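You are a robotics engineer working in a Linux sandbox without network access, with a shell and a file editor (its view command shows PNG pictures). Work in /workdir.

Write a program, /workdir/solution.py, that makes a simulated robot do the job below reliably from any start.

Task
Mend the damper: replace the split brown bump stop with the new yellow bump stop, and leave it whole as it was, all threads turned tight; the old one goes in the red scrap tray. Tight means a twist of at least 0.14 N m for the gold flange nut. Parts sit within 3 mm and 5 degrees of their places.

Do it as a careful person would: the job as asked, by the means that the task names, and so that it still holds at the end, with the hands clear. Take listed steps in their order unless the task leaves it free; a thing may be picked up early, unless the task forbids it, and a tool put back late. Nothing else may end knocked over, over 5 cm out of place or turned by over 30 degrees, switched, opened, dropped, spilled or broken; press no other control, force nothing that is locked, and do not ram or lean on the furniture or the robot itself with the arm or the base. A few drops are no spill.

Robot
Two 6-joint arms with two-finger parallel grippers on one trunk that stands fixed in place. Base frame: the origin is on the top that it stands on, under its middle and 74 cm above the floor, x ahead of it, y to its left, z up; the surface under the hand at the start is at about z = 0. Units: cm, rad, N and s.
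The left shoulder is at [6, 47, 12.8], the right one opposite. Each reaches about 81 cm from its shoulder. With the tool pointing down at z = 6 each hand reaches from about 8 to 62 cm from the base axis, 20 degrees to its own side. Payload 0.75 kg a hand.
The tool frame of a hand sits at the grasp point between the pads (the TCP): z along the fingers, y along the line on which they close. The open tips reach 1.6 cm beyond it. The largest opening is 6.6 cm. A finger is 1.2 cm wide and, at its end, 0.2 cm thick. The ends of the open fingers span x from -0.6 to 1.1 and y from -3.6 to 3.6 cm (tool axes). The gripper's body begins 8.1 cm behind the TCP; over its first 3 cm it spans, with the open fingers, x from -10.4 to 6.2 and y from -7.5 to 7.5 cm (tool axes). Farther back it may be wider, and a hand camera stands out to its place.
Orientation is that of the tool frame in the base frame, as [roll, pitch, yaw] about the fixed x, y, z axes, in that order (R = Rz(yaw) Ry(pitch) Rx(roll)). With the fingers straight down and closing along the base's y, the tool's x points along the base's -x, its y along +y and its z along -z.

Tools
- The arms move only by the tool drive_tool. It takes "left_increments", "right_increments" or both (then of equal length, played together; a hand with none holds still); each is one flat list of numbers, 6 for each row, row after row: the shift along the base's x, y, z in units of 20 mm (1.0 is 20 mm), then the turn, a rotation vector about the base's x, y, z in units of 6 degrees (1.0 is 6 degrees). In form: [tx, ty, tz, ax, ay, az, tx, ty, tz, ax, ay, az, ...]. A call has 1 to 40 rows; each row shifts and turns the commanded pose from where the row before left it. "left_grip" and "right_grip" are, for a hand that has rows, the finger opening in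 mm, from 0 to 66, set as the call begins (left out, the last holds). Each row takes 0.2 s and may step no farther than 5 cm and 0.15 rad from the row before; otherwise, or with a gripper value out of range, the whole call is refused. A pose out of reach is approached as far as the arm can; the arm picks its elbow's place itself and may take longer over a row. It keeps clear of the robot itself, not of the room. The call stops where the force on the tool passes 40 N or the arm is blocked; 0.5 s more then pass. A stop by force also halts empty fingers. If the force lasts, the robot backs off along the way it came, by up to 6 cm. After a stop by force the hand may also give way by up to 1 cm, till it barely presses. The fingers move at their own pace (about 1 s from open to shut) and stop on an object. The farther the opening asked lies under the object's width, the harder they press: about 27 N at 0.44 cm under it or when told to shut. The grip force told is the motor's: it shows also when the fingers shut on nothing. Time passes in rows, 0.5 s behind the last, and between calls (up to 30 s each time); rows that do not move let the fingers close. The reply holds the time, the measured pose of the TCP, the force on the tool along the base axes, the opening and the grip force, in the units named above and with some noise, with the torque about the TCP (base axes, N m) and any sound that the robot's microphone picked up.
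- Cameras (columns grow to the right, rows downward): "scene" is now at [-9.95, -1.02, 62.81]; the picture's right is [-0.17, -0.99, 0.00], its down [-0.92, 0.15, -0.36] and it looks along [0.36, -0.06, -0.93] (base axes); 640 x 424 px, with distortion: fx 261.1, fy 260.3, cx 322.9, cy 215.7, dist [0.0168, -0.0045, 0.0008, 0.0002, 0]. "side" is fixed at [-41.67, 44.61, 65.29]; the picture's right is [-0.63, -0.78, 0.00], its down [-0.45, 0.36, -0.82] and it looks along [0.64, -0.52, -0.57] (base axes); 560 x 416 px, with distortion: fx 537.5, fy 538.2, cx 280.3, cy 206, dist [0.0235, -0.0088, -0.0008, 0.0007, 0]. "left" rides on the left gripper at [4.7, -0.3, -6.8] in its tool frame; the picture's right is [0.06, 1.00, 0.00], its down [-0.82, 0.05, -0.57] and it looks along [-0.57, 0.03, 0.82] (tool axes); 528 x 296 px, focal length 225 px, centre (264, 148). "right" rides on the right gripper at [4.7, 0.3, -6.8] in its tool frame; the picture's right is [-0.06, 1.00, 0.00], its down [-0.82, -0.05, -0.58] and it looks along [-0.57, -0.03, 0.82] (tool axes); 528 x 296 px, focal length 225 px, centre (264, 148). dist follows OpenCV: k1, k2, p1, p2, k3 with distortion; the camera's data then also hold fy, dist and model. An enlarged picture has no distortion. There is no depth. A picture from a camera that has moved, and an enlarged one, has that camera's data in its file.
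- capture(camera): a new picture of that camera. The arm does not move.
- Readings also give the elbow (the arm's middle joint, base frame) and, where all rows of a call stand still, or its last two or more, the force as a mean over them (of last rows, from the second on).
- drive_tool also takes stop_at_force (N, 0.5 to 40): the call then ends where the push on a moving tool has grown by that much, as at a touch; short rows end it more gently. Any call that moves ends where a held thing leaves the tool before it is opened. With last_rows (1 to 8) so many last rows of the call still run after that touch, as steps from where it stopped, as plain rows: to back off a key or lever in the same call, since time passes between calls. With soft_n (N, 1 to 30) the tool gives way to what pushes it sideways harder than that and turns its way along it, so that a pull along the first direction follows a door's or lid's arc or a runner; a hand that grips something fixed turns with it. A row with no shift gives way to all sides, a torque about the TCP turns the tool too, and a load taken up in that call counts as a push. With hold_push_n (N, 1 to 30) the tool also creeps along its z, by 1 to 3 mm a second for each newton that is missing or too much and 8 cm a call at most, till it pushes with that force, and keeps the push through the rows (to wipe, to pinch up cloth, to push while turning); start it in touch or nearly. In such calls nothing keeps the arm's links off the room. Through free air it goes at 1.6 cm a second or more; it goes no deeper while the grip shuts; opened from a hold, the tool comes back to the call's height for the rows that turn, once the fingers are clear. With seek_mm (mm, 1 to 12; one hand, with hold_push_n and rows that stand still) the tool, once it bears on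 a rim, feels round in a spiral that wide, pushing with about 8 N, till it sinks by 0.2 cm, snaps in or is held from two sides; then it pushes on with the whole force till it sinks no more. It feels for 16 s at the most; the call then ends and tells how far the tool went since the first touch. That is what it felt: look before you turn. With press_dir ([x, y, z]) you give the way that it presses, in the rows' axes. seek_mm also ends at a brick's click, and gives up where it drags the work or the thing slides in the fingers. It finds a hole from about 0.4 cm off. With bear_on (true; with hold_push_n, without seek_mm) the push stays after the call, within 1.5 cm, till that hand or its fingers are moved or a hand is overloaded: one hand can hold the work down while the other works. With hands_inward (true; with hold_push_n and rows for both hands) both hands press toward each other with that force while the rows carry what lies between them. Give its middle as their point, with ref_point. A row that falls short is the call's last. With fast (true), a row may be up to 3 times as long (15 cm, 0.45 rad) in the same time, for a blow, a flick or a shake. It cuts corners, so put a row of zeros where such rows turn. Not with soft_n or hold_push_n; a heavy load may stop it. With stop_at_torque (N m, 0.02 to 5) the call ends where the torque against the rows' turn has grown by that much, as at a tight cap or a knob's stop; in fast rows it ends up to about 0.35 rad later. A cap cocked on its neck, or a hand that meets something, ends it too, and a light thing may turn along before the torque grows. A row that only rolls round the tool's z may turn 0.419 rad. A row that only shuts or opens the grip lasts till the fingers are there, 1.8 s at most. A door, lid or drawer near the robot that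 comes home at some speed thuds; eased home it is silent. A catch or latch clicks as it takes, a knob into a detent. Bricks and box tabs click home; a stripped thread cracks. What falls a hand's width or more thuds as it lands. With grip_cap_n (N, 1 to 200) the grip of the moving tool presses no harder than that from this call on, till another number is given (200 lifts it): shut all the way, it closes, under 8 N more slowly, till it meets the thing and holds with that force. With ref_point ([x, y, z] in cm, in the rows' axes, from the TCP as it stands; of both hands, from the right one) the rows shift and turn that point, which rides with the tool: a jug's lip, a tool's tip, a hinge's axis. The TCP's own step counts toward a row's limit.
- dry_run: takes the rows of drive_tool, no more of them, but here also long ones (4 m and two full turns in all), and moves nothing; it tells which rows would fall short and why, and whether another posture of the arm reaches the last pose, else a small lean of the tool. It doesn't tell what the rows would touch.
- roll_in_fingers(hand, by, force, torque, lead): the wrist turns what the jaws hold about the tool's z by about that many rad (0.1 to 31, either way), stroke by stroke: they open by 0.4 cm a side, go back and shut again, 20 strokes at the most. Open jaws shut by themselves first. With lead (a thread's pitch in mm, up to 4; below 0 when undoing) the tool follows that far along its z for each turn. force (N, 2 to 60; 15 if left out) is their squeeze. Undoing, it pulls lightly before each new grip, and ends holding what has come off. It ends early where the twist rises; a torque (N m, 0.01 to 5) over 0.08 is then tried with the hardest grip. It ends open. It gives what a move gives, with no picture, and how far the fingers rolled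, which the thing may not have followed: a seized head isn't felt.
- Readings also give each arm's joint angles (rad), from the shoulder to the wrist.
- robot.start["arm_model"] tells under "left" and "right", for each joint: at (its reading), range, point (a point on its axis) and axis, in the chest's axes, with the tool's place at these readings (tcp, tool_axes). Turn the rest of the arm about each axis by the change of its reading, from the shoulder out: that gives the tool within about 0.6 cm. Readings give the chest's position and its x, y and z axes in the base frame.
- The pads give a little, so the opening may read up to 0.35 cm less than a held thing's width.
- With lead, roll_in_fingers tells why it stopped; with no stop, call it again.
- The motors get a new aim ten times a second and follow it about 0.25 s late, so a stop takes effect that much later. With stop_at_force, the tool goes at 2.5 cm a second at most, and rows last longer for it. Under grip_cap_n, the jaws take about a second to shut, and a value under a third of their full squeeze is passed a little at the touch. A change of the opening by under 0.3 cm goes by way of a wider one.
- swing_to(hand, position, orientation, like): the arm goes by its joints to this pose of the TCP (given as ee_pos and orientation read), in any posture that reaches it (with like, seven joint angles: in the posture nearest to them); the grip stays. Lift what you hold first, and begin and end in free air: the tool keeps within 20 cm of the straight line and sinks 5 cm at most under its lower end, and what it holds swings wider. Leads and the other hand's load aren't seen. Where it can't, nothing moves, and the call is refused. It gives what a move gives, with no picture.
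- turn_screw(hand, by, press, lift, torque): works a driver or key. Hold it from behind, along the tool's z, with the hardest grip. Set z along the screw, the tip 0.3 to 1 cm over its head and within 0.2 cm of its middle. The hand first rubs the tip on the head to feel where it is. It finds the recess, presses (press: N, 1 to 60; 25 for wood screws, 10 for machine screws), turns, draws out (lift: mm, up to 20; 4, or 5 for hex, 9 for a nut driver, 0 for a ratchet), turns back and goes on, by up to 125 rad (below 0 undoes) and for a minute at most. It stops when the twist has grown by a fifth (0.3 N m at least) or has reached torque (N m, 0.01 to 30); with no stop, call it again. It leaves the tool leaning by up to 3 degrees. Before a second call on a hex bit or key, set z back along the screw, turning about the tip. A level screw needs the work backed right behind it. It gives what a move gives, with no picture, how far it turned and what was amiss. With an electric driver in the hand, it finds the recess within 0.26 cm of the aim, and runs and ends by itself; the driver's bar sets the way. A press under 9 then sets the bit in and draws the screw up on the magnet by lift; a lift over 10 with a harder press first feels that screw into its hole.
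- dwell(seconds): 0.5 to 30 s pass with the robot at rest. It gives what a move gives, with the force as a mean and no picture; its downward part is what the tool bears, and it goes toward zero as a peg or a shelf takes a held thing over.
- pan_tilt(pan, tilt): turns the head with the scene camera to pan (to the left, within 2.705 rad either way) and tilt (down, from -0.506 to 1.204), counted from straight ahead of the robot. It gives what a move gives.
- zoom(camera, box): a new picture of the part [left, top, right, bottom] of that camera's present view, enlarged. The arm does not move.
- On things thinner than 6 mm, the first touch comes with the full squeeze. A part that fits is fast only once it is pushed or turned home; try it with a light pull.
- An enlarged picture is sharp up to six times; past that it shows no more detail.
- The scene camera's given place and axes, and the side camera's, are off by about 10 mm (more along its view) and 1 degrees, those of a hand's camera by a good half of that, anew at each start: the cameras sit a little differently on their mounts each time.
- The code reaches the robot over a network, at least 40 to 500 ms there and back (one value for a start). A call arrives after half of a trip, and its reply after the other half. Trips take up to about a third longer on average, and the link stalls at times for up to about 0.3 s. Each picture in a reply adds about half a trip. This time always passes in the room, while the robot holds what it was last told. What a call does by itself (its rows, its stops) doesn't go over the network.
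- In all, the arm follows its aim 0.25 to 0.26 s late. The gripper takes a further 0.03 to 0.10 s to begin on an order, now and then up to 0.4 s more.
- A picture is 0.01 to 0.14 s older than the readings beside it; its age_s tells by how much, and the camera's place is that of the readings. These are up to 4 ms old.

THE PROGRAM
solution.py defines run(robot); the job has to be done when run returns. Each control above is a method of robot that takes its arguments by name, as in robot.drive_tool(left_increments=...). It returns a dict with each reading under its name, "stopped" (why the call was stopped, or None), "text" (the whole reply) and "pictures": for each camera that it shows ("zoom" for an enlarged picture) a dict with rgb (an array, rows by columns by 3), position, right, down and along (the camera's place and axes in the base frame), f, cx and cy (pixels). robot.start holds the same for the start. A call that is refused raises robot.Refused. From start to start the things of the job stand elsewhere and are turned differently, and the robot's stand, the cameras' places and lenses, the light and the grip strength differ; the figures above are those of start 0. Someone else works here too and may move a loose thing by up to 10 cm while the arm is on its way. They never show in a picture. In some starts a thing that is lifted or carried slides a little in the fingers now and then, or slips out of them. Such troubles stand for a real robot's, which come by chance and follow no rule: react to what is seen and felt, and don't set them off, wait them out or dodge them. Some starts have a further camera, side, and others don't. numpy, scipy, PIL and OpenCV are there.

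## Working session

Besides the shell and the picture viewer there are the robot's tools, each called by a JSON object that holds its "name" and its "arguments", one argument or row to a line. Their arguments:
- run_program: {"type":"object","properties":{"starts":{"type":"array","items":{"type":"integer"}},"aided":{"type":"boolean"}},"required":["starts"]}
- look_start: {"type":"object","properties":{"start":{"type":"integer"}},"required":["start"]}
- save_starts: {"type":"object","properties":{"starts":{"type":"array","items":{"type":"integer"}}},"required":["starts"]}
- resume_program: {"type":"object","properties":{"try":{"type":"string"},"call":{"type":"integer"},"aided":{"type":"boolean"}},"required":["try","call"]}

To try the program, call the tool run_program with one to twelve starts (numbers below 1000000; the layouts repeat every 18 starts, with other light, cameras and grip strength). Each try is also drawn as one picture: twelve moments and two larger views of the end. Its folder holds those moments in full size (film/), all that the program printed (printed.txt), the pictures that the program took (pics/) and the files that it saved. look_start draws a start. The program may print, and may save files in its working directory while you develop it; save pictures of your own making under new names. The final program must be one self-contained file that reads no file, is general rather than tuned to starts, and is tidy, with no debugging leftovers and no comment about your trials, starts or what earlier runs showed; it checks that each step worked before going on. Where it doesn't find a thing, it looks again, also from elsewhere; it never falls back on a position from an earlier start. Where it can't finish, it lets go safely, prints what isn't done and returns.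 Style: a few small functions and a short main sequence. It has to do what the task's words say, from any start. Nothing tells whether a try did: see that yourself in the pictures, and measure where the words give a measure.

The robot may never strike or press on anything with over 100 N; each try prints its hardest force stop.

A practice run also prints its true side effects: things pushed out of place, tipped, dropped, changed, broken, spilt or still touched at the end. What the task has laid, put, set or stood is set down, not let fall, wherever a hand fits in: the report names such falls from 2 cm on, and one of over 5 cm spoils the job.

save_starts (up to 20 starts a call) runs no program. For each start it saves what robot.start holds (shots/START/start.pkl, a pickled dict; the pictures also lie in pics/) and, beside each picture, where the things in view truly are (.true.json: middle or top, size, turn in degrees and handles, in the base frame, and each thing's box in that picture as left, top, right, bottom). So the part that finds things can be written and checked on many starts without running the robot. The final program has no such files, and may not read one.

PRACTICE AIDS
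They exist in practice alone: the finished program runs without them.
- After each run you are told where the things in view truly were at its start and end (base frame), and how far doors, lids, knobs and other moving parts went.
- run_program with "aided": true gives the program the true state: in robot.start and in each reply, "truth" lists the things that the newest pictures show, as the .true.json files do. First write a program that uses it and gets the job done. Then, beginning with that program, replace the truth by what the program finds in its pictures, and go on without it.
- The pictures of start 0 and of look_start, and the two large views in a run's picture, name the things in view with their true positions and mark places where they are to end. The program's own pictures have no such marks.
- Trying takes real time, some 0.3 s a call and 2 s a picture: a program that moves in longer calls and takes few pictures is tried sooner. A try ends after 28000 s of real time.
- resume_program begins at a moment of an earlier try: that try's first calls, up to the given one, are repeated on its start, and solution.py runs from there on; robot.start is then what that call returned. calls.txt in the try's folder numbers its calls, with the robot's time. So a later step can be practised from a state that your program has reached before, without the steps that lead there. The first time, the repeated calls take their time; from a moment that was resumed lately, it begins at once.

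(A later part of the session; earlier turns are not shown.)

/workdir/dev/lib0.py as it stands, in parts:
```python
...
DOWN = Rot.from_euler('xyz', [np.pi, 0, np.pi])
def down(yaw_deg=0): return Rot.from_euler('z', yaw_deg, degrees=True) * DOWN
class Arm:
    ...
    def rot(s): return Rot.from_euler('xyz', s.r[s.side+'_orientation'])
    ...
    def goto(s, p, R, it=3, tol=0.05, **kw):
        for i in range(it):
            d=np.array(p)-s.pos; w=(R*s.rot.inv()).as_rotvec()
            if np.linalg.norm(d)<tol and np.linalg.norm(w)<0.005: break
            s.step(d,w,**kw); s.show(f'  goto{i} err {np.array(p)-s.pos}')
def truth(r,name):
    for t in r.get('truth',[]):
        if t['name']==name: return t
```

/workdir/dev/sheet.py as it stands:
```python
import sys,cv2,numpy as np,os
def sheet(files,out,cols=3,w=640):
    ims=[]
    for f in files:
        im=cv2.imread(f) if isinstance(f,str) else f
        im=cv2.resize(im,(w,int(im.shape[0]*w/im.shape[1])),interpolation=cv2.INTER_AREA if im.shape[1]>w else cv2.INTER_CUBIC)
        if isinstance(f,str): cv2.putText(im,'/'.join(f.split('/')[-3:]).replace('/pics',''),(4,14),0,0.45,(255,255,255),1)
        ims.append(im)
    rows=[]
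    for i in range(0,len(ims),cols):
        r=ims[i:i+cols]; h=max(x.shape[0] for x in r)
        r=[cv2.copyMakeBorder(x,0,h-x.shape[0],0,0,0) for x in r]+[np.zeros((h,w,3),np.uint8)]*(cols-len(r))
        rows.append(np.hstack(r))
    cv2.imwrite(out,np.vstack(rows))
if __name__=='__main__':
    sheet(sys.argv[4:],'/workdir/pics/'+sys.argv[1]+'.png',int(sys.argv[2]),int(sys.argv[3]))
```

View /workdir/pics/a.png

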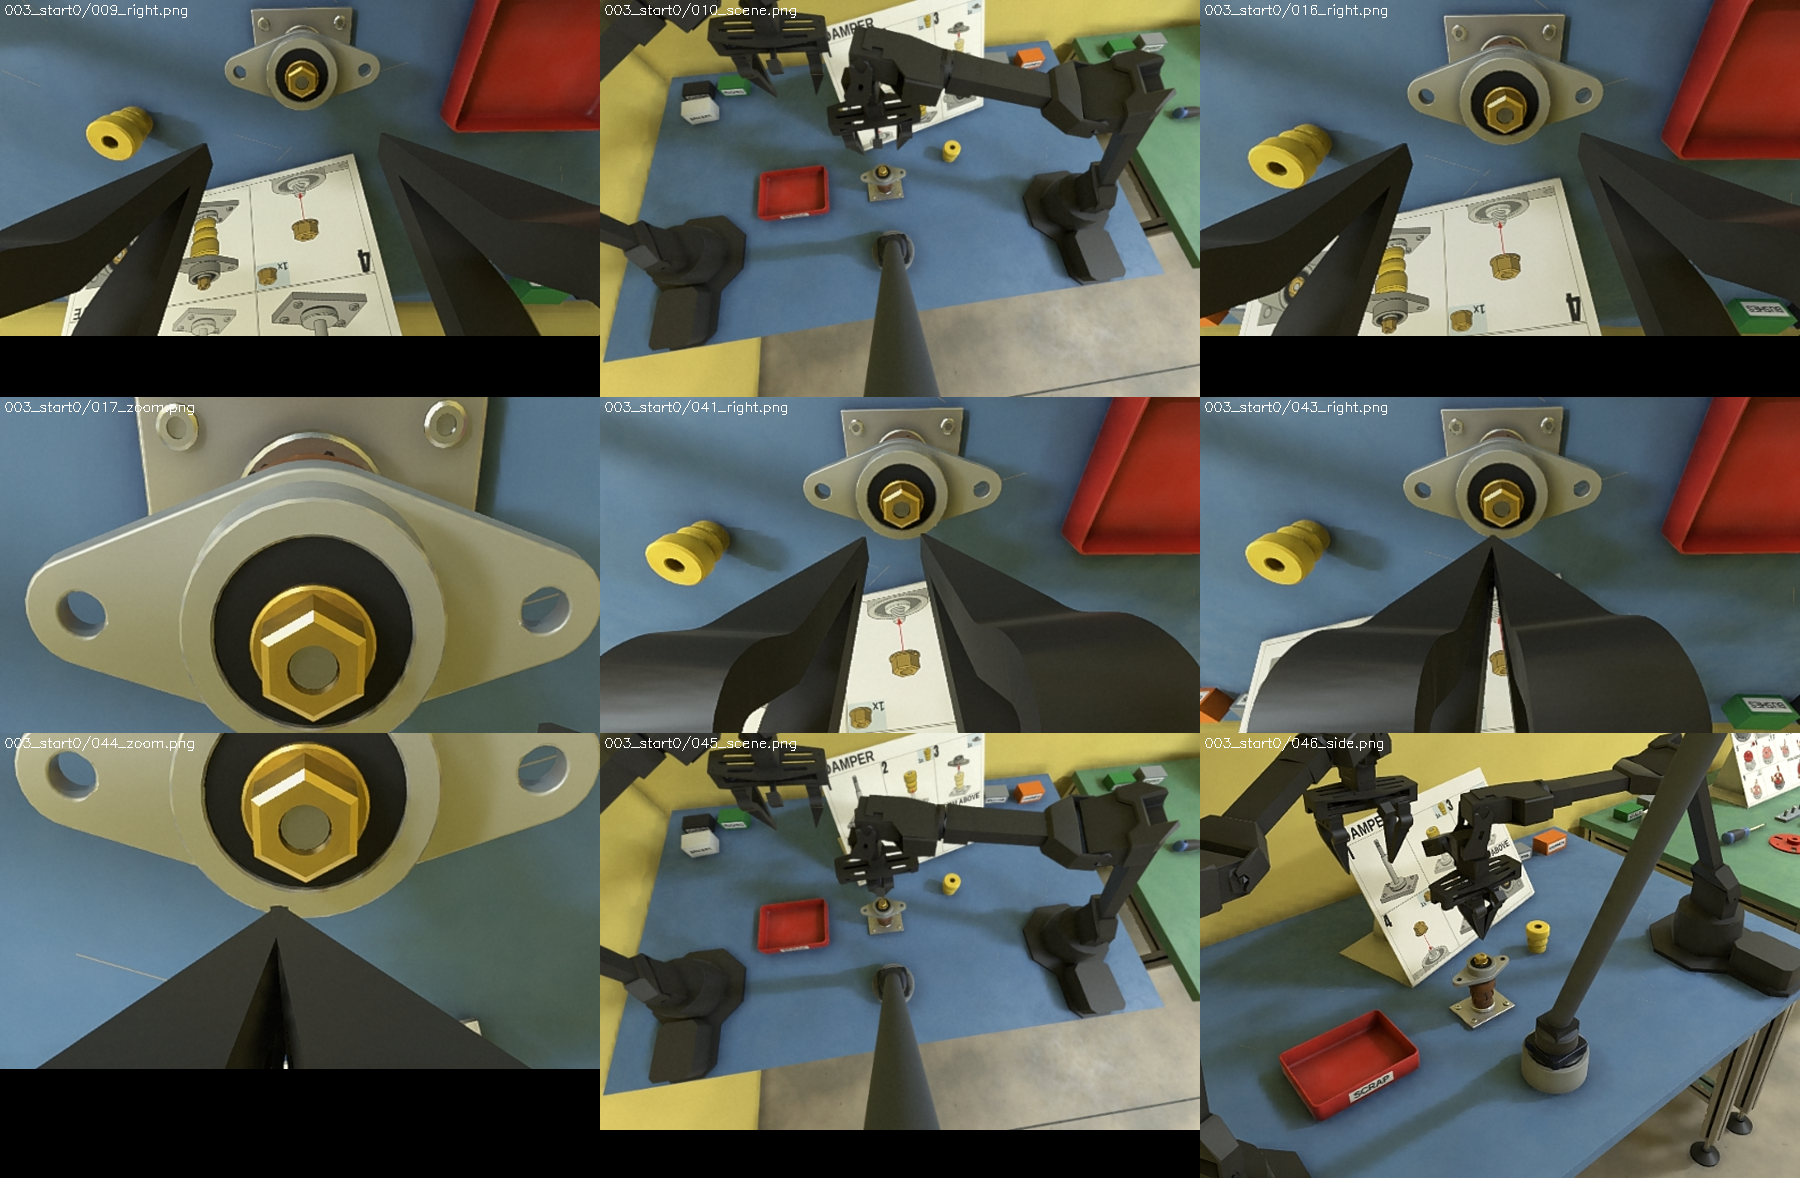

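```bash
cd /workdir; cat > dev/e2.py <<'E'
def run(robot):
    R=Arm(robot,'right')
    log=[]
    orig=R.step
    def step(d=(0,0,0),w=(0,0,0),**k):
        r=orig(d,w,**k); log.append((np.array(d,float),np.array(w,float),k,{a:b for a,b in r.items() if a!='pictures'})); return r
    R.step=step
    nut=np.array(truth(robot.start,'gold flange nut')['centre'])
    R.step(nut+[0,0,6]-R.pos,(down(0)*R.rot.inv()).as_rotvec())
    R.step(still=5); R.step(still=10)
    for ax in range(3):
        e=np.eye(3)[ax]
        for s in [1]*8+[-1]*16+[1]*8: R.step(e*0.1*s)
    rng=np.random.default_rng(0)
    for i in range(15):
        d=rng.normal(size=3)*0.7; R.step(d); R.step(-d)
    # decaying wiggles
    for i in range(8):
        d=rng.normal(size=3)*0.7; R.step(d); R.step(-d)
        rows=[]; prev=np.zeros(3)
        for k in range(16):
            p=np.array([0.6,0.6,0.3])*(1-k/15)*(-1)**k
            rows+=list((p-prev)/2)+[0,0,0]+[0]*6; prev=p
        r=robot.drive_tool(right_increments=[float(x) for x in rows]); R.r=r
        log.append((np.zeros(3),np.zeros(3),'wiggle',{a:b for a,b in r.items() if a!='pictures'}))
    pickle.dump((log,{a:b for a,b in robot.start.items() if a!='pictures'}),open('log.pkl','wb'))
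E
cat dev/lib0.py dev/e2.py > solution.py
```

```text
(no output)
```

{"name": "run_program", "arguments": {
  "starts": [0],
  "aided": true
}}

```text
start 0: the program ran to its end; ended at 179 s after 153 calls; force stops 0; side effects: none; picture: runs/004_start0/film.png
truly, at the start (base frame, cm): yellow bump stop middle [25.5, -19.5, 2.8], turned -28.0 degrees; top mount middle [18.0, 0.0, 9.2], turned -90.0 degrees; gold flange nut middle [18.0, 0.0, 10.9], turned -90.0 degrees; split brown bump stop middle [18.0, 0.0, 4.6], turned -90.0 degrees; scrap top [19.5, 24.0, 0.4], turned -90.0 degrees; leaflet middle [45.5, -11.2, 13.3], turned -74.0 degrees; red scrap tray middle [19.5, 24.0, 1.8], turned -90.0 degrees
truly, at the end (base frame, cm): yellow bump stop middle [25.5, -19.5, 2.8], turned -28.0 degrees; top mount middle [18.0, 0.0, 9.2], turned -90.0 degrees; gold flange nut middle [18.0, 0.0, 10.9], turned -90.0 degrees; split brown bump stop middle [18.0, 0.0, 4.6], turned -90.0 degrees; scrap top [19.5, 24.0, 0.4], turned -90.0 degrees; red scrap tray middle [19.5, 24.0, 1.8], turned -90.0 degrees; leaflet middle [45.5, -11.2, 13.3], turned -74.0 degrees
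```

```bash
cd /workdir; ls runs/004_start0; cat > dev/kin.py <<'E'
import numpy as np
from scipy.spatial.transform import Rotation as Rot
def fk(m,q,chest=(0,0,12.8)):
    R=np.eye(3); t=np.zeros(3); axes=[]; pts=[]
    for a,p,q0,qi in zip(m['axis'],m['point'],m['at'],q):
        a=np.array(a); p=np.array(p)
        if not a.any(): continue
        a=R@a/np.linalg.norm(a); p=R@p+t; axes.append(a); pts.append(p)
        Q=Rot.from_rotvec(a*(qi-q0)).as_matrix()
        R=Q@R; t=Q@(t-p)+p
    tcp=R@np.array(m['tcp'])+t
    J=np.array([np.r_[np.cross(a,tcp-p),a] for a,p in zip(axes,pts)]).T
    return tcp+chest, Rot.from_matrix(R@np.array(m['tool_axes']).T), J
IDX=[0,1,3,4,5,6]
def ik(m,p,R,q):
    q=np.array(q,float)
    for _ in range(20):
        a,b,J=fk(m,q); q[IDX]+=np.linalg.solve(J,np.r_[p-a,(R*b.inv()).as_rotvec()])
    return q
E
python3 - <<'E'
import sys; sys.path.insert(0,'/workdir/dev')
from kin import *
import pickle
np.set_printoptions(precision=2,suppress=True,linewidth=170)
log,st=pickle.load(open('/workdir/runs/004_start0/log.pkl','rb'))
m=st['arm_model']['right']
p=np.array(st['right_ee_pos']); R=Rot.from_euler('xyz',st['right_orientation'])
for i,(d,w,k,r) in enumerate(log):
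    p=p+d; R=Rot.from_rotvec(w)*R
    pm=np.array(r['right_ee_pos']); Rm=Rot.from_euler('xyz',r['right_orientation'])
    q=r['right_joint angles']; qc=ik(m,p,R,q); qm=ik(m,pm,Rm,q)
    if i<36 or 66<i<100 and i%2==0 or 99<i<110 or i>128: print(i,d,'meas-cmd',pm-p,'dq mrad',((qm-qc)[IDX]*1000).round(0), k if k else '', r['time'])
E
```

```text
calls.txt
film
film.png
log.pkl
pics
printed.txt
solution.py
0 [ -8.77  10.81 -13.86] meas-cmd [-0.14 -0.38  0.33] dq mrad [  4. -19.  20.  -6.  -4.  -1.]  2.6
1 [0. 0. 0.] meas-cmd [-0.13 -0.35  0.25] dq mrad [  3. -18.  20.  -6.  -6.   1.] {'still': 5} 4.4
2 [0. 0. 0.] meas-cmd [-0.13 -0.35  0.2 ] dq mrad [  3. -18.  22.  -6.  -7.   1.] {'still': 10} 7.2
3 [0.1 0.  0. ] meas-cmd [-0.24 -0.35  0.16] dq mrad [  6. -18.  24.  -7.  -8.   3.]  8.0
4 [0.1 0.  0. ] meas-cmd [-0.34 -0.35  0.14] dq mrad [  8. -19.  26.  -7.  -9.   5.]  8.8
5 [0.1 0.  0. ] meas-cmd [-0.37 -0.33  0.12] dq mrad [  9. -18.  25.  -7.  -8.   7.]  9.6
6 [0.1 0.  0. ] meas-cmd [-0.37 -0.34  0.12] dq mrad [  8. -18.  25.  -7.  -8.   7.]  10.6
7 [0.1 0.  0. ] meas-cmd [-0.33 -0.35  0.05] dq mrad [  8. -17.  26.  -7.  -9.   6.]  11.3
8 [0.1 0.  0. ] meas-cmd [-0.33 -0.36  0.04] dq mrad [  8. -18.  27.  -7. -10.   6.]  12.2
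9 [0.1 0.  0. ] meas-cmd [-0.33 -0.34  0.04] dq mrad [  8. -18.  28.  -7. -11.   6.]  13.0
10 [0.1 0.  0. ] meas-cmd [-0.33 -0.34  0.06] dq mrad [  8. -18.  27.  -7. -10.   6.]  13.8
11 [-0.1 -0.  -0. ] meas-cmd [-0.22 -0.34  0.05] dq mrad [  5. -17.  25.  -7. -10.   4.]  14.6
12 [-0.1 -0.  -0. ] meas-cmd [-0.12 -0.33  0.05] dq mrad [  3. -15.  23.  -7.  -9.   2.]  15.5
13 [-0.1 -0.  -0. ] meas-cmd [-0.02 -0.33  0.04] dq mrad [  2. -14.  22.  -7.  -9.   0.]  16.3
14 [-0.1 -0.  -0. ] meas-cmd [ 0.05 -0.33  0.02] dq mrad [  0. -13.  21.  -7.  -9.  -1.]  17.1
15 [-0.1 -0.  -0. ] meas-cmd [ 0.01 -0.29 -0.01] dq mrad [  0. -13.  21.  -5. -10.  -1.]  17.9
16 [-0.1 -0.  -0. ] meas-cmd [ 0.07 -0.28 -0.02] dq mrad [ -1. -12.  20.  -5. -10.  -2.]  18.7
17 [-0.1 -0.  -0. ] meas-cmd [ 0.09 -0.26 -0.04] dq mrad [ -1. -11.  19.  -5. -10.  -3.]  19.5
18 [-0.1 -0.  -0. ] meas-cmd [-0.02 -0.21 -0.01] dq mrad [ 1. -8. 14. -5. -5. -2.]  20.3
19 [-0.1 -0.  -0. ] meas-cmd [ 0.04 -0.19 -0.05] dq mrad [ 0. -7. 13. -5. -6. -3.]  21.2
20 [-0.1 -0.  -0. ] meas-cmd [ 0.05 -0.26 -0.21] dq mrad [ 0. -7. 18. -6. -8. -3.]  22.0
21 [-0.1 -0.  -0. ] meas-cmd [ 0.04 -0.25 -0.22] dq mrad [ 0. -7. 18. -6. -8. -3.]  22.8
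22 [-0.1 -0.  -0. ] meas-cmd [ 0.06 -0.23 -0.2 ] dq mrad [ 0. -6. 16. -6. -7. -3.]  23.6
23 [-0.1 -0.  -0. ] meas-cmd [ 0.08 -0.19 -0.24] dq mrad [-0. -4. 14. -6. -7. -4.]  24.4
24 [-0.1 -0.  -0. ] meas-cmd [ 0.09 -0.23 -0.35] dq mrad [-1. -2. 14. -5. -5. -2.]  25.2
25 [-0.1 -0.  -0. ] meas-cmd [ 0.09 -0.24 -0.35] dq mrad [-1. -2. 15. -5. -5. -2.]  26.0
26 [-0.1 -0.  -0. ] meas-cmd [ 0.1  -0.2  -0.34] dq mrad [-1. -0. 12. -5. -4. -2.]  26.8
27 [0.1 0.  0. ] meas-cmd [-0.04 -0.19 -0.35] dq mrad [ 2. -1. 14. -5. -5.  0.]  27.6
28 [0.1 0.  0. ] meas-cmd [-0.15 -0.2  -0.35] dq mrad [ 4. -3. 16. -5. -6.  3.]  28.4
29 [0.1 0.  0. ] meas-cmd [-0.25 -0.2  -0.35] dq mrad [ 6. -4. 18. -5. -6.  5.]  29.3
30 [0.1 0.  0. ] meas-cmd [-0.27 -0.22 -0.36] dq mrad [ 6. -5. 20. -5. -7.  5.]  30.1
31 [0.1 0.  0. ] meas-cmd [-0.3  -0.25 -0.38] dq mrad [ 7. -6. 23. -5. -9.  5.]  30.9
32 [0.1 0.  0. ] meas-cmd [-0.26 -0.29 -0.39] dq mrad [  6.  -9.  28.  -4. -13.   4.]  31.7
33 [0.1 0.  0. ] meas-cmd [-0.31 -0.29 -0.38] dq mrad [  7. -10.  28.  -4. -13.   5.]  32.5
34 [0.1 0.  0. ] meas-cmd [-0.25 -0.3  -0.32] dq mrad [  5.  -9.  26.  -5. -11.   4.]  33.3
35 [0.  0.1 0. ] meas-cmd [-0.24 -0.35 -0.25] dq mrad [  5. -14.  31.  -6. -15.   4.]  34.1
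68 [0.  0.  0.1] meas-cmd [-0.09 -0.34 -0.06] dq mrad [  2. -16.  29.  -4. -15.   0.]  61.1
70 [0.  0.  0.1] meas-cmd [-0.1  -0.38 -0.12] dq mrad [  2. -17.  31.  -5. -15.   1.]  62.8
72 [0.  0.  0.1] meas-cmd [-0.11 -0.37 -0.16] dq mrad [  2. -16.  32.  -5. -16.   1.]  64.5
74 [0.  0.  0.1] meas-cmd [-0.1  -0.33 -0.14] dq mrad [  2. -17.  31.  -4. -18.  -1.]  66.1
76 [-0.  -0.  -0.1] meas-cmd [-0.1  -0.33  0.05] dq mrad [  2. -16.  25.  -4. -11.  -1.]  67.8
78 [-0.  -0.  -0.1] meas-cmd [-0.08 -0.27  0.17] dq mrad [  2. -14.  17.  -4.  -6.  -2.]  69.4
80 [-0.  -0.  -0.1] meas-cmd [-0.09 -0.28  0.22] dq mrad [  2. -14.  16.  -4.  -4.  -1.]  71.0
82 [-0.  -0.  -0.1] meas-cmd [-0.09 -0.29  0.12] dq mrad [  2. -15.  20.  -4.  -8.  -1.]  72.6
84 [-0.  -0.  -0.1] meas-cmd [-0.08 -0.26  0.21] dq mrad [  2. -13.  15.  -4.  -4.  -1.]  74.2
86 [-0.  -0.  -0.1] meas-cmd [-0.08 -0.24  0.15] dq mrad [  2. -14.  18.  -4.  -8.  -1.]  75.9
88 [-0.  -0.  -0.1] meas-cmd [-0.09 -0.25  0.13] dq mrad [  2. -13.  17.  -4.  -6.  -1.]  77.5
90 [-0.  -0.  -0.1] meas-cmd [-0.1  -0.29  0.14] dq mrad [  2. -15.  19.  -4.  -7.  -1.]  79.1
92 [0.  0.  0.1] meas-cmd [-0.11 -0.29 -0.1 ] dq mrad [  3. -13.  24.  -5. -12.  -1.]  80.7
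94 [0.  0.  0.1] meas-cmd [-0.12 -0.35 -0.21] dq mrad [  2. -12.  27.  -4. -12.  -1.]  82.5
96 [0.  0.  0.1] meas-cmd [-0.12 -0.33 -0.28] dq mrad [  2. -12.  28.  -4. -14.  -1.]  84.1
98 [0.  0.  0.1] meas-cmd [-0.13 -0.34 -0.27] dq mrad [  2. -12.  29.  -4. -14.  -1.]  85.7
100 [-0.09  0.09 -0.45] meas-cmd [-0.11 -0.23  0.2 ] dq mrad [  3. -12.  13.  -4.  -4.  -1.]  87.3
101 [ 0.07 -0.37  0.25] meas-cmd [-0.24 -0.06 -0.36] dq mrad [ 6.  2.  9. -4. -3.  3.]  88.2
102 [-0.07  0.37 -0.25] meas-cmd [-0.15 -0.39 -0.11] dq mrad [  3. -12.  24.  -6.  -6.  -0.]  89.0
103 [ 0.91  0.66 -0.49] meas-cmd [-0.23 -0.43 -0.06] dq mrad [  4. -18.  31.  -5. -11.   5.]  89.8
104 [-0.91 -0.66  0.49] meas-cmd [-0.04 -0.16 -1.1 ] dq mrad [ 2. 12. 17. -4. -7. -4.]  90.6
105 [-0.89 -0.44  0.03] meas-cmd [-0.09 -0.17 -0.99] dq mrad [ 3. 10. 18. -5. -7. -0.]  91.4
106 [ 0.89  0.44 -0.03] meas-cmd [-0.25 -0.28  0.02] dq mrad [  5. -16.  25.  -4. -12.   5.]  92.2
107 [-1.63 -0.15 -0.87] meas-cmd [-0.12 -0.13 -0.5 ] dq mrad [ 4.  4.  9. -5. -2. -1.]  93.0
108 [1.63 0.15 0.87] meas-cmd [-0.24 -0.36 -0.2 ] dq mrad [  5. -16.  32.  -5. -16.   7.]  93.8
109 [-0.51 -0.38 -0.22] meas-cmd [ 0.01 -0.17 -0.51] dq mrad [ 1.  4. 11. -5. -3. -2.]  94.7
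129 [-0.22  1.02  1.37] meas-cmd [-0.13 -0.37 -0.08] dq mrad [  3. -20.  35.  -4. -18.  -1.]  110.9
130 [ 0.22 -1.02 -1.37] meas-cmd [-0.22 -0.03 -1.05] dq mrad [ 6. 16. 10. -4. -3.  3.]  111.7
131 [0. 0. 0.] meas-cmd [-0.17 -0.23 -0.5 ] dq mrad [  4.  -3.  22.  -4. -10.   1.] wiggle 118.8
132 [1.26 0.92 0.25] meas-cmd [-0.24 -0.39 -0.05] dq mrad [  4. -22.  37.  -4. -19.   6.]  119.6
133 [-1.26 -0.92 -0.25] meas-cmd [-0.11 -0.12 -1.08] dq mrad [ 3. 13. 15. -4. -6. -2.]  120.4
134 [0. 0. 0.] meas-cmd [-0.15 -0.19 -0.39] dq mrad [  4.  -4.  20.  -5. -10.   0.] wiggle 127.4
135 [-0.85 -0.    0.46] meas-cmd [-0.04 -0.09 -0.83] dq mrad [  2.   5.  20.  -3. -15.  -2.]  128.2
136 [ 0.85  0.   -0.46] meas-cmd [-0.29 -0.24 -0.36] dq mrad [ 6. -4. 19. -4. -5.  7.]  129.1
137 [0. 0. 0.] meas-cmd [-0.17 -0.19 -0.27] dq mrad [ 5. -5. 18. -5. -8.  1.] wiggle 136.1
138 [-0.9   0.28  0.3 ] meas-cmd [-0.04 -0.31 -0.42] dq mrad [  2.  -8.  27.  -5. -13.  -2.]  136.9
139 [ 0.9  -0.28 -0.3 ] meas-cmd [-0.19 -0.24 -0.27] dq mrad [ 5. -7. 20. -5. -8.  3.]  137.7
140 [0. 0. 0.] meas-cmd [-0.15 -0.23 -0.43] dq mrad [  4.  -4.  21.  -6. -10.   1.] wiggle 144.7
141 [ 0.49 -0.83 -0.46] meas-cmd [-0.24 -0.13 -0.96] dq mrad [ 6. 12. 13. -4. -3.  6.]  145.5
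142 [-0.49  0.83  0.46] meas-cmd [-0.11 -0.42 -0.14] dq mrad [  2. -18.  34.  -5. -16.  -1.]  146.3
143 [0. 0. 0.] meas-cmd [-0.14 -0.24 -0.46] dq mrad [  3.  -4.  22.  -4. -10.  -0.] wiggle 153.3
144 [-0.31 -0.82  1.22] meas-cmd [ 0.05  0.07 -1.05] dq mrad [  2.  13.  14.  -5. -14.  -2.]  154.2
145 [ 0.31  0.82 -1.22] meas-cmd [-0.21 -0.55  0.01] dq mrad [  4. -20.  32.  -5.  -7.   0.]  155.0
146 [0. 0. 0.] meas-cmd [-0.14 -0.24 -0.54] dq mrad [  3.  -2.  22.  -5. -10.   2.] wiggle 162.0
147 [-0.35  0.23 -0.18] meas-cmd [-0.01 -0.37 -0.36] dq mrad [ 0. -8. 25. -4. -9. -3.]  162.8
148 [ 0.35 -0.23  0.18] meas-cmd [-0.29 -0.15 -0.52] dq mrad [  7.  -2.  21.  -4. -11.   5.]  163.6
149 [0. 0. 0.] meas-cmd [-0.25 -0.24 -0.37] dq mrad [  6.  -7.  24.  -5. -11.   2.] wiggle 170.6
150 [1.11 0.92 0.44] meas-cmd [-0.25 -0.36 -0.11] dq mrad [  5. -21.  38.  -4. -20.   6.]  171.4
151 [-1.11 -0.92 -0.44] meas-cmd [-0.03 -0.14 -1.04] dq mrad [ 1. 13. 13. -4. -4. -2.]  172.2
152 [0. 0. 0.] meas-cmd [-0.19 -0.2  -0.43] dq mrad [ 4. -3. 19. -4. -8.  1.] wiggle 179.2
```

```bash
cd /workdir; cat >> dev/lib0.py <<'E'
def lean(yaw_deg, pitch_deg): return Rot.from_euler('z', yaw_deg, degrees=True)*Rot.from_euler('y', -pitch_deg, degrees=True)*DOWN
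def project(pic, P):
    d=np.atleast_2d(P)-pic['position']
    return np.c_[pic['cx']+pic['f']*(d@pic['right'])/(d@pic['along']), pic['cy']+pic['f']*(d@pic['down'])/(d@pic['along'])]
def zoom_at(robot, cam, P, half):
    pic=robot.capture(camera=cam)['pictures'][cam]
    u,v=project(pic,P)[0]; h,w=pic['rgb'].shape[:2]
    s=half*pic['f']/((np.array(P)-pic['position'])@pic['along'])
    box=[max(0,u-s),max(0,v-s*h/w),min(w,u+s),min(h,v+s*h/w)]
    return robot.zoom(camera=cam,box=[int(b) for b in box])['pictures']['zoom']
E
cat > dev/e3.py <<'E'
def run(robot):
    R=Arm(robot,'right'); L=Arm(robot,'left')
    nut=np.array(truth(robot.start,'gold flange nut')['centre']); c=nut*[1,1,0]
    for yaw,dx,dz in [(0,0,7),(-40,0,7),(40,0,7),(90,0,7),(0,-3,12),(0,0,3.5)]:
        R.goto(nut+[dx,0,dz],down(yaw),it=2)
        zoom_at(robot,'right',c+[0,0,8.5],9)
    R.goto(nut+[0,0,12],down(0),it=1)
    R.goto([22,-20,22],down(0),it=1)
    L.goto(c+[0,14,22],lean(-90,55),it=1)
    L.goto(c+[0,10,10.5],lean(-90,55),it=2)
    zoom_at(robot,'left',c+[0,0,9.8],5)
    L.goto(c+[0,10,6.5],lean(-90,55),it=2)
    zoom_at(robot,'left',c+[0,0,5.5],12)
    L.goto(c+[0,14,22],lean(-90,55),it=1)
    y=np.array(truth(robot.start,'yellow bump stop')['centre'])
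    R.goto(y+[0,0,8],down(0),it=2)
    zoom_at(robot,'right',y+[0,0,2],6)
    R.goto(y+[0,0,15],down(0),it=1)
    R.goto(y+[-3,-6,15],lean(60,50),it=1)
    R.goto(y+[-3,-6,3],lean(60,50),it=2)
    zoom_at(robot,'right',y,7)
E
cat dev/lib0.py dev/e3.py > solution.py
```

```text
(no output)
```

{"name": "run_program", "arguments": {
  "starts": [0],
  "aided": true
}}

```text
start 0: the program ran to its end; ended at 47 s after 46 calls; force stops 0; side effects: none; picture: runs/005_start0/film.png
truly, at the start (base frame, cm): yellow bump stop middle [25.5, -19.5, 2.8], turned -28.0 degrees; top mount middle [18.0, 0.0, 9.2], turned -90.0 degrees; gold flange nut middle [18.0, 0.0, 10.9], turned -90.0 degrees; split brown bump stop middle [18.0, 0.0, 4.6], turned -90.0 degrees; scrap top [19.5, 24.0, 0.4], turned -90.0 degrees; leaflet middle [45.5, -11.2, 13.3], turned -74.0 degrees; red scrap tray middle [19.5, 24.0, 1.8], turned -90.0 degrees
truly, at the end (base frame, cm): yellow bump stop middle [25.5, -19.5, 2.8], turned -28.0 degrees; top mount middle [18.0, 0.0, 9.2], turned -90.0 degrees; gold flange nut middle [18.0, 0.0, 10.9], turned -90.0 degrees; split brown bump stop middle [18.0, 0.0, 4.6], turned -90.0 degrees; scrap top [19.5, 24.0, 0.4], turned -90.0 degrees; red scrap tray middle [19.5, 24.0, 1.8], turned -90.0 degrees; leaflet middle [45.5, -11.2, 13.3], turned -74.0 degrees; carton of split pins middle [59.0, -42.0, 1.5], turned -94.0 degrees
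0.2 stop None
  goto0 err [ 0.17  0.17 -0.01] t 19.9 pos [17.83 -0.17 14.41] tilt [-0.09  0.23 -0.32] F [1.2, 4.7, 0.7] M [-0.1, -0.01, 0.0] open 6.61 0.1 stop None
  goto1 err [ 0.08  0.18 -0.02] t 20.7 pos [17.92 -0.18 14.42] tilt [-0.02  0.23 -0.21] F [-0.8, 0.8, 0.6] M [-0.09, -0.02, 0.0] open 6.61 0.0 stop None
  goto0 err [-0.07 -0.19 -0.69] t 22.7 pos [18.07  0.19 23.59] tilt [1.07 0.   0.44] F [-1.3, -5.0, -2.7] M [0.1, -0.07, 0.0] open 6.61 0.0 stop None
  goto0 err [-0.11 -0.16 -0.02] t 25.5 pos [ 22.11 -19.84  22.02] tilt [-0.21  0.52 -0.09] F [1.9, 4.2, 1.6] M [-0.02, 0.04, 0.03] open 6.61 0.2 stop None
  goto0 err [ 0.01 -0.01 -0.07] t 28.9 pos [17.99 14.01 22.07] tilt [-43.28 -41.54 -83.01] F [1.5, -3.1, 0.7] M [-0.04, -0.1, 0.1] open 6.61 0.0 stop None
  goto0 err [ 0.01 -0.1  -0.66] t 30.9 pos [17.99 10.1  11.16] tilt [-43.59 -43.75 -82.39] F [0.5, 0.6, 0.9] M [-0.03, -0.01, -0.09] open 6.61 0.0 stop None
  goto1 err [ 0.07 -0.09  0.08] t 31.7 pos [17.93 10.09 10.42] tilt [-42.82 -42.96 -82.34] F [0.2, 0.6, 0.5] M [-0.07, 0.04, -0.05] open 6.61 0.0 stop None
  goto0 err [-0.04 -0.03 -0.07] t 33.0 pos [18.04 10.03  6.57] tilt [-42.43 -43.02 -82.52] F [0.0, -0.3, 0.6] M [0.11, -0.01, 0.0] open 6.61 0.0 stop None
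  goto1 err [0.01 0.01 0.08] t 33.8 pos [17.99  9.99  6.42] tilt [-42.78 -42.75 -82.04] F [0.2, -0.7, 1.3] M [0.07, -0.02, 0.08] open 6.61 0.1 stop None
  goto0 err [ 0.21 -0.11  1.1 ] t 36.5 pos [17.79 14.11 20.9 ] tilt [-43.18 -41.09 -82.47] F [-0.4, -0.9, -1.2] M [-0.01, -0.01, 0.05] open 6.61 0.1 stop None
  goto0 err [ 0.1   0.22 -0.67] t 38.4 pos [ 25.4  -19.72  11.47] tilt [ 0.89 -0.4  -0.02] F [0.3, 0.8, 1.2] M [-0.07, 0.08, -0.04] open 6.61 0.1 stop None
  goto1 err [-0.03  0.17  0.17] t 39.2 pos [ 25.53 -19.67  10.63] tilt [-0.32 -0.29  0.03] F [-0.6, -1.3, 0.9] M [-0.07, 0.12, 0.0] open 6.61 0.1 stop None
  goto0 err [-0.1  -0.12  1.07] t 40.9 pos [ 25.6  -19.38  16.73] tilt [-1.01  0.57  0.03] F [0.1, 0.2, -1.8] M [0.04, -0.11, -0.02] open 6.61 0.0 stop None
  goto0 err [-0.15 -0.07 -0.89] t 43.7 pos [ 22.65 -25.43  18.69] tilt [ 27.38 -44.33  56.98] F [1.5, 1.3, 1.2] M [-0.05, 0.01, 0.06] open 6.61 0.3 stop None
  goto0 err [ 0.05  0.11 -0.41] t 45.7 pos [ 22.45 -25.61   6.21] tilt [ 26.48 -46.04  56.17] F [0.3, 0.4, 1.1] M [-0.12, 0.0, -0.02] open 6.61 0.0 stop None
  goto1 err [0.14 0.09 0.1 ] t 46.5 pos [ 22.36 -25.59   5.7 ] tilt [ 26.16 -45.03  55.34] F [-0.3, -1.5, 0.4] M [0.09, -0.05, 0.06] open 6.61 0.1 stop None
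```

```bash
cd /workdir; python3 dev/sheet.py a 3 600 $(ls runs/005_start0/pics/*zoom.png); cat runs/005_start0/pics/*zoom.json | head -c 600
```

```text
{"position": [13.2, 0.38, 24.53], "right": [0.0562, 0.9984, 0.0031], "down": [0.8143, -0.0476, 0.5785], "along": [0.5778, -0.0301, -0.8156], "f": 465.8, "cx": 269.2, "cy": 306.3, "age_s": 0.045}{"position": [14.53, 3.41, 24.81], "right": [0.6925, 0.7214, 0.0006], "down": [0.5893, -0.5662, 0.5765], "along": [0.4163, -0.3988, -0.8172], "f": 472.4, "cx": 267.1, "cy": 308.6, "age_s": 0.03}{"position": [14.41, -2.56, 24.53], "right": [-0.6042, 0.7969, -0.0019], "down": [0.6555, 0.4983, 0.5675], "along": [0.4532, 0.3416, -0.8234], "f": 460.5, "cx": 268.1, "cy": 302.9, "age_s": 0.025}{"position": [17
```

View /workdir/pics/a.png

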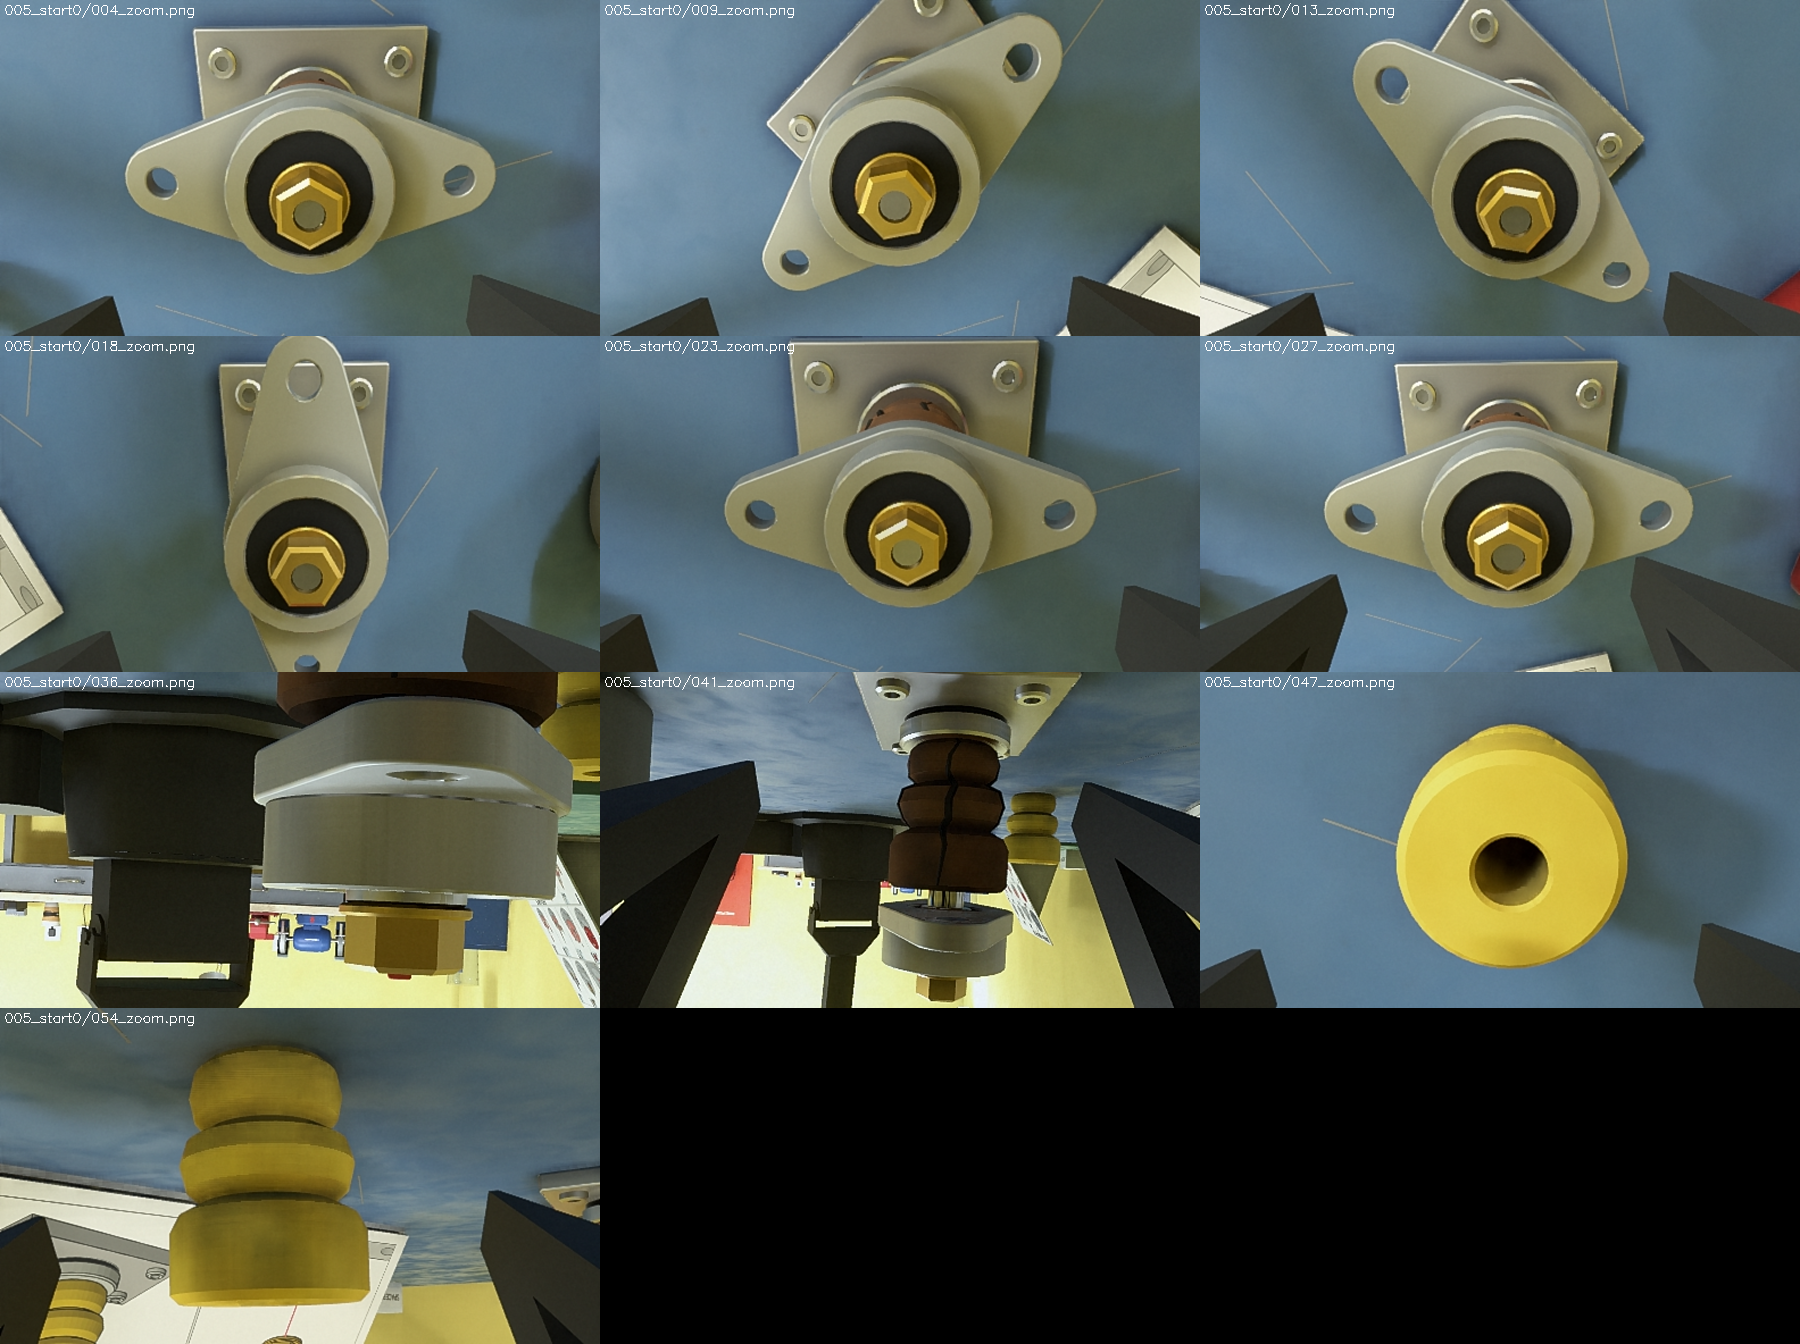

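```bash
cd /workdir; cat > dev/ba.py <<'E'
import numpy as np, cv2, json, glob, sys
from scipy.spatial.transform import Rotation as Rot
from scipy.optimize import least_squares
from scipy.ndimage import map_coordinates
np.set_printoptions(precision=3,suppress=True,linewidth=170)
def load(f):
    p={k:(np.array(v) if isinstance(v,list) else v) for k,v in json.load(open(f.replace('.png','.json'))).items()}
    p['rgb']=cv2.imread(f)[:,:,::-1].copy(); return p
def circ(r,z,c=(0,0),n=40,a0=0,a1=2*np.pi):
    a=a0+(a1-a0)*(np.arange(n)+.5)/n
    return np.c_[c[0]+r*np.cos(a),c[1]+r*np.sin(a),np.full(n,z)], np.c_[-np.sin(a),np.cos(a),np.zeros(n)]
def seg(a,b,n=12):
    a,b=np.array(a,float),np.array(b,float); t=(np.arange(n)+.5)/n*.9+.05
    return a+np.outer(t,b-a), np.tile((b-a)/np.linalg.norm(b-a),(n,1))
def flange(D,z):
    r1,r2,y=D['r_mid'],D['r_end'],D['y_h']; al=np.arcsin((r1-r2)/y); out=[]
    for s in (1,-1):
        out.append(circ(r2,z,(0,s*y),16,s*al,s*(np.pi-al)))
        for t in (1,-1):
            n=np.array([t*np.cos(al),s*np.sin(al),0]); out.append(seg(r1*n+[0,0,z],r2*n+[0,s*y,z]))
    return out
def hexa(af,z,yaw):
    a=yaw+np.arange(7)*np.pi/3; P=np.c_[af/np.sqrt(3)*np.cos(a),af/np.sqrt(3)*np.sin(a),np.full(7,z)]
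    return [seg(P[i],P[i+1],6) for i in range(6)]
D0=dict(r_rub=1.7,z_b=10.1,r_boss=2.3,r_h=.47,y_h=4.5,z_f=8.75,r_mid=2.6,r_end=1.1,pa=3.6,pb=5.0,z_p=.8,af=1.45,r_bore=.4,r_nf=1.1,z_nf=10.6,z_n=11.5,r_s=.55,sx=2.4,sy=3.8,z_s=1.1)
def model(D):
    C=[('rub',circ(D['r_rub'],D['z_b'],n=60)),('boss',circ(D['r_boss'],D['z_b'],n=60)),('bore',circ(D['r_bore'],D['z_n'],n=20)),('nf',circ(D['r_nf'],D['z_nf']))]
    C+=[('hex',h) for h in hexa(D['af'],D['z_n'],0)]
    C+=[('fl',circ(D['r_h'],D['z_f'],(0,s*D['y_h']),24)) for s in (1,-1)]+[('fl',c) for c in flange(D,D['z_f'])]
    q=[(1,1),(1,-1),(-1,-1),(-1,1),(1,1)]; P=[(a*D['pa'],b*D['pb'],D['z_p']) for a,b in q]
    C+=[('pl',seg(P[i],P[i+1],24)) for i in range(4)]
    C+=[('pl',circ(D['r_s'],D['z_s'],(a*D['sx'],b*D['sy']),16)) for a,b in q[:4]]
    return np.vstack([c[0] for _,c in C]),np.vstack([c[1] for _,c in C]),np.concatenate([[n]*len(c[0]) for n,c in C])
def camR(p): return np.array([p['right'],p['down'],p['along']])
def proj(p,x,P,c,piv=(0,0,10)):
    W=Rot.from_rotvec(x[3:]).apply(P-piv)+piv+x[:3]+c
    d=(W-p['position'])@camR(p).T
    return d[:,:2]/d[:,2:]*p['f']+[p['cx'],p['cy']]
def visible(p,x,c,D,P,N):
    uv=proj(p,x,P,c); ok=np.ones(len(P),bool)
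    def hide(pts,names):
        h=cv2.convexHull(proj(p,x,pts,c).astype(np.float32))
        for i in np.where(np.isin(N,names))[0]:
            if cv2.pointPolygonTest(h,tuple(map(float,uv[i])),True)>-3: ok[i]=False
    hide(np.vstack([circ(.98,11.4)[0],circ(.98,10.6)[0]]),['rub','boss','nf'])
    hide(np.vstack([circ(D['r_boss'],D['z_b'])[0],circ(D['r_boss'],D['z_f'])[0]]),['fl','pl'])
    hide(np.vstack([k[0] for z in (8,D['z_f']) for k in flange(D,z)]+[circ(2.6,8)[0]]),['pl'])
    hide(np.vstack([circ(2.3,7)[0],circ(2.1,1)[0]]),['pl'])
    h,w=p['rgb'].shape[:2]
    return ok&(uv[:,0]>3)&(uv[:,0]<w-3)&(uv[:,1]>3)&(uv[:,1]<h-3)
def search(p,uv,nrm,rad):
    if 'g' not in p: p['g']=cv2.GaussianBlur(np.sqrt(p['rgb'].astype(np.float32)),(0,0),.8)
    s=np.arange(-rad,rad+.01,.25); Q=uv[:,None]+s[None,:,None]*nrm[:,None]
    pr=cv2.remap(p['g'],Q[...,0].astype(np.float32)-.5,Q[...,1].astype(np.float32)-.5,cv2.INTER_CUBIC,borderMode=cv2.BORDER_REPLICATE)
    g=np.linalg.norm(pr[:,4:]-pr[:,:-4],axis=2); s=s[2:-2]
    k=np.argmax(g*np.exp(-(s/rad)**2*.7),1); return s[k], g[np.arange(len(k)),k]
def overlay(p,uv,k=2):
    im=cv2.resize(p['rgb'][:,:,::-1],None,fx=k,fy=k,interpolation=cv2.INTER_CUBIC)
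    for u in uv: cv2.circle(im,tuple(((u*k-.5)*16).astype(int)),14,(255,0,255),-1,shift=4)
    return im
if __name__=='__main__':
    fs=sorted(glob.glob('runs/005_start0/pics/*zoom.png'))[:6]+['runs/003_start0/pics/017_zoom.png']
    pics=[load(f) for f in fs]; c=np.array([18,0,0.]); D=dict(D0); X=np.zeros((len(pics),6))
    for i,p in enumerate(pics):
        hsv=cv2.cvtColor(p['rgb'],cv2.COLOR_RGB2HSV); m=((hsv[...,1]>130)&(hsv[...,0]>15)&(hsv[...,0]<30)&(hsv[...,2]>120)).astype(np.uint8)
        n,l,st,ce=cv2.connectedComponentsWithStats(m); u=ce[1+np.argmax(st[1:,4])]
        d=camR(p).T@np.r_[(u-[p['cx'],p['cy']])/p['f'],1]; X[i,:3]=p['position']+d*(11.05-p['position'][2])/d[2]-c-[0,0,11.05]
    for it,rad in enumerate([14,14,10,10,8,8,6,5,4,3,3,3,3,3]):
        free=[] if it<3 else [k for k in D if k not in('z_n','y_h')]
        P,T,N=model(D); obs=[]
        for p,x in zip(pics,X):
            v=visible(p,x,c,D,P,N); uv=proj(p,x,P[v],c); t=proj(p,x,P[v]+.01*T[v],c)-uv; n=np.c_[-t[:,1],t[:,0]]/np.linalg.norm(t,axis=1)[:,None]
            s,g=search(p,uv,n,rad); obs.append((v,uv+s[:,None]*n,n,np.clip(g,0,.6)/.6))
        def res(z):
            E=dict(D); E.update(zip(free,z[X.size:])); P=model(E)[0]
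            return np.concatenate([w*((proj(p,x,P[v],c)-u)*n).sum(1) for p,x,(v,u,n,w) in zip(pics,z[:X.size].reshape(-1,6),obs)]+[z[:X.size].reshape(-1,6)[:,3:].ravel()*20,(z[X.size:]-[D0[k] for k in free])*2])
        s=least_squares(res,np.r_[X.ravel(),[D[k] for k in free]],loss='cauchy',f_scale=rad/5,max_nfev=15)
        X=s.x[:X.size].reshape(-1,6); D.update(zip(free,s.x[X.size:]))
    print({k:round(float(v),3) for k,v in D.items()}); print(np.c_[X[:,:3],np.degrees(X[:,3:])])
    from sheet import sheet
    P,T,N=model(D); sheet([overlay(p,proj(p,x,P[visible(p,x,c,D,P,N)],c)) for p,x in zip(pics,X)][:6],'pics/a.png',2,1000)
E
python3 dev/ba.py
```

```text
{'r_rub': 1.787, 'z_b': 10.219, 'r_boss': 2.393, 'r_h': 0.46, 'y_h': 4.5, 'z_f': 8.838, 'r_mid': 2.586, 'r_end': 1.083, 'pa': 3.392, 'pb': 4.584, 'z_p': 0.81, 'af': 1.719, 'r_bore': 0.395, 'r_nf': 1.11, 'z_nf': 10.641, 'z_n': 11.5, 'r_s': 0.894, 'sx': 2.525, 'sy': 3.832, 'z_s': 0.819}
[[ 0.374  0.234 -0.278  0.784  0.16  -2.558]
 [-0.035 -0.188 -0.292  0.623  0.618 -2.679]
 [ 0.385  0.811 -0.28   1.024  0.144 -2.526]
 [-0.066  1.348 -0.279  1.557  0.141 -2.606]
 [ 0.283  0.183 -0.316  0.691  0.162 -2.375]
 [ 0.399  0.169 -0.291  0.74   0.204 -2.715]
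 [ 0.386  0.223 -0.298  0.748  0.218 -2.65 ]]
```

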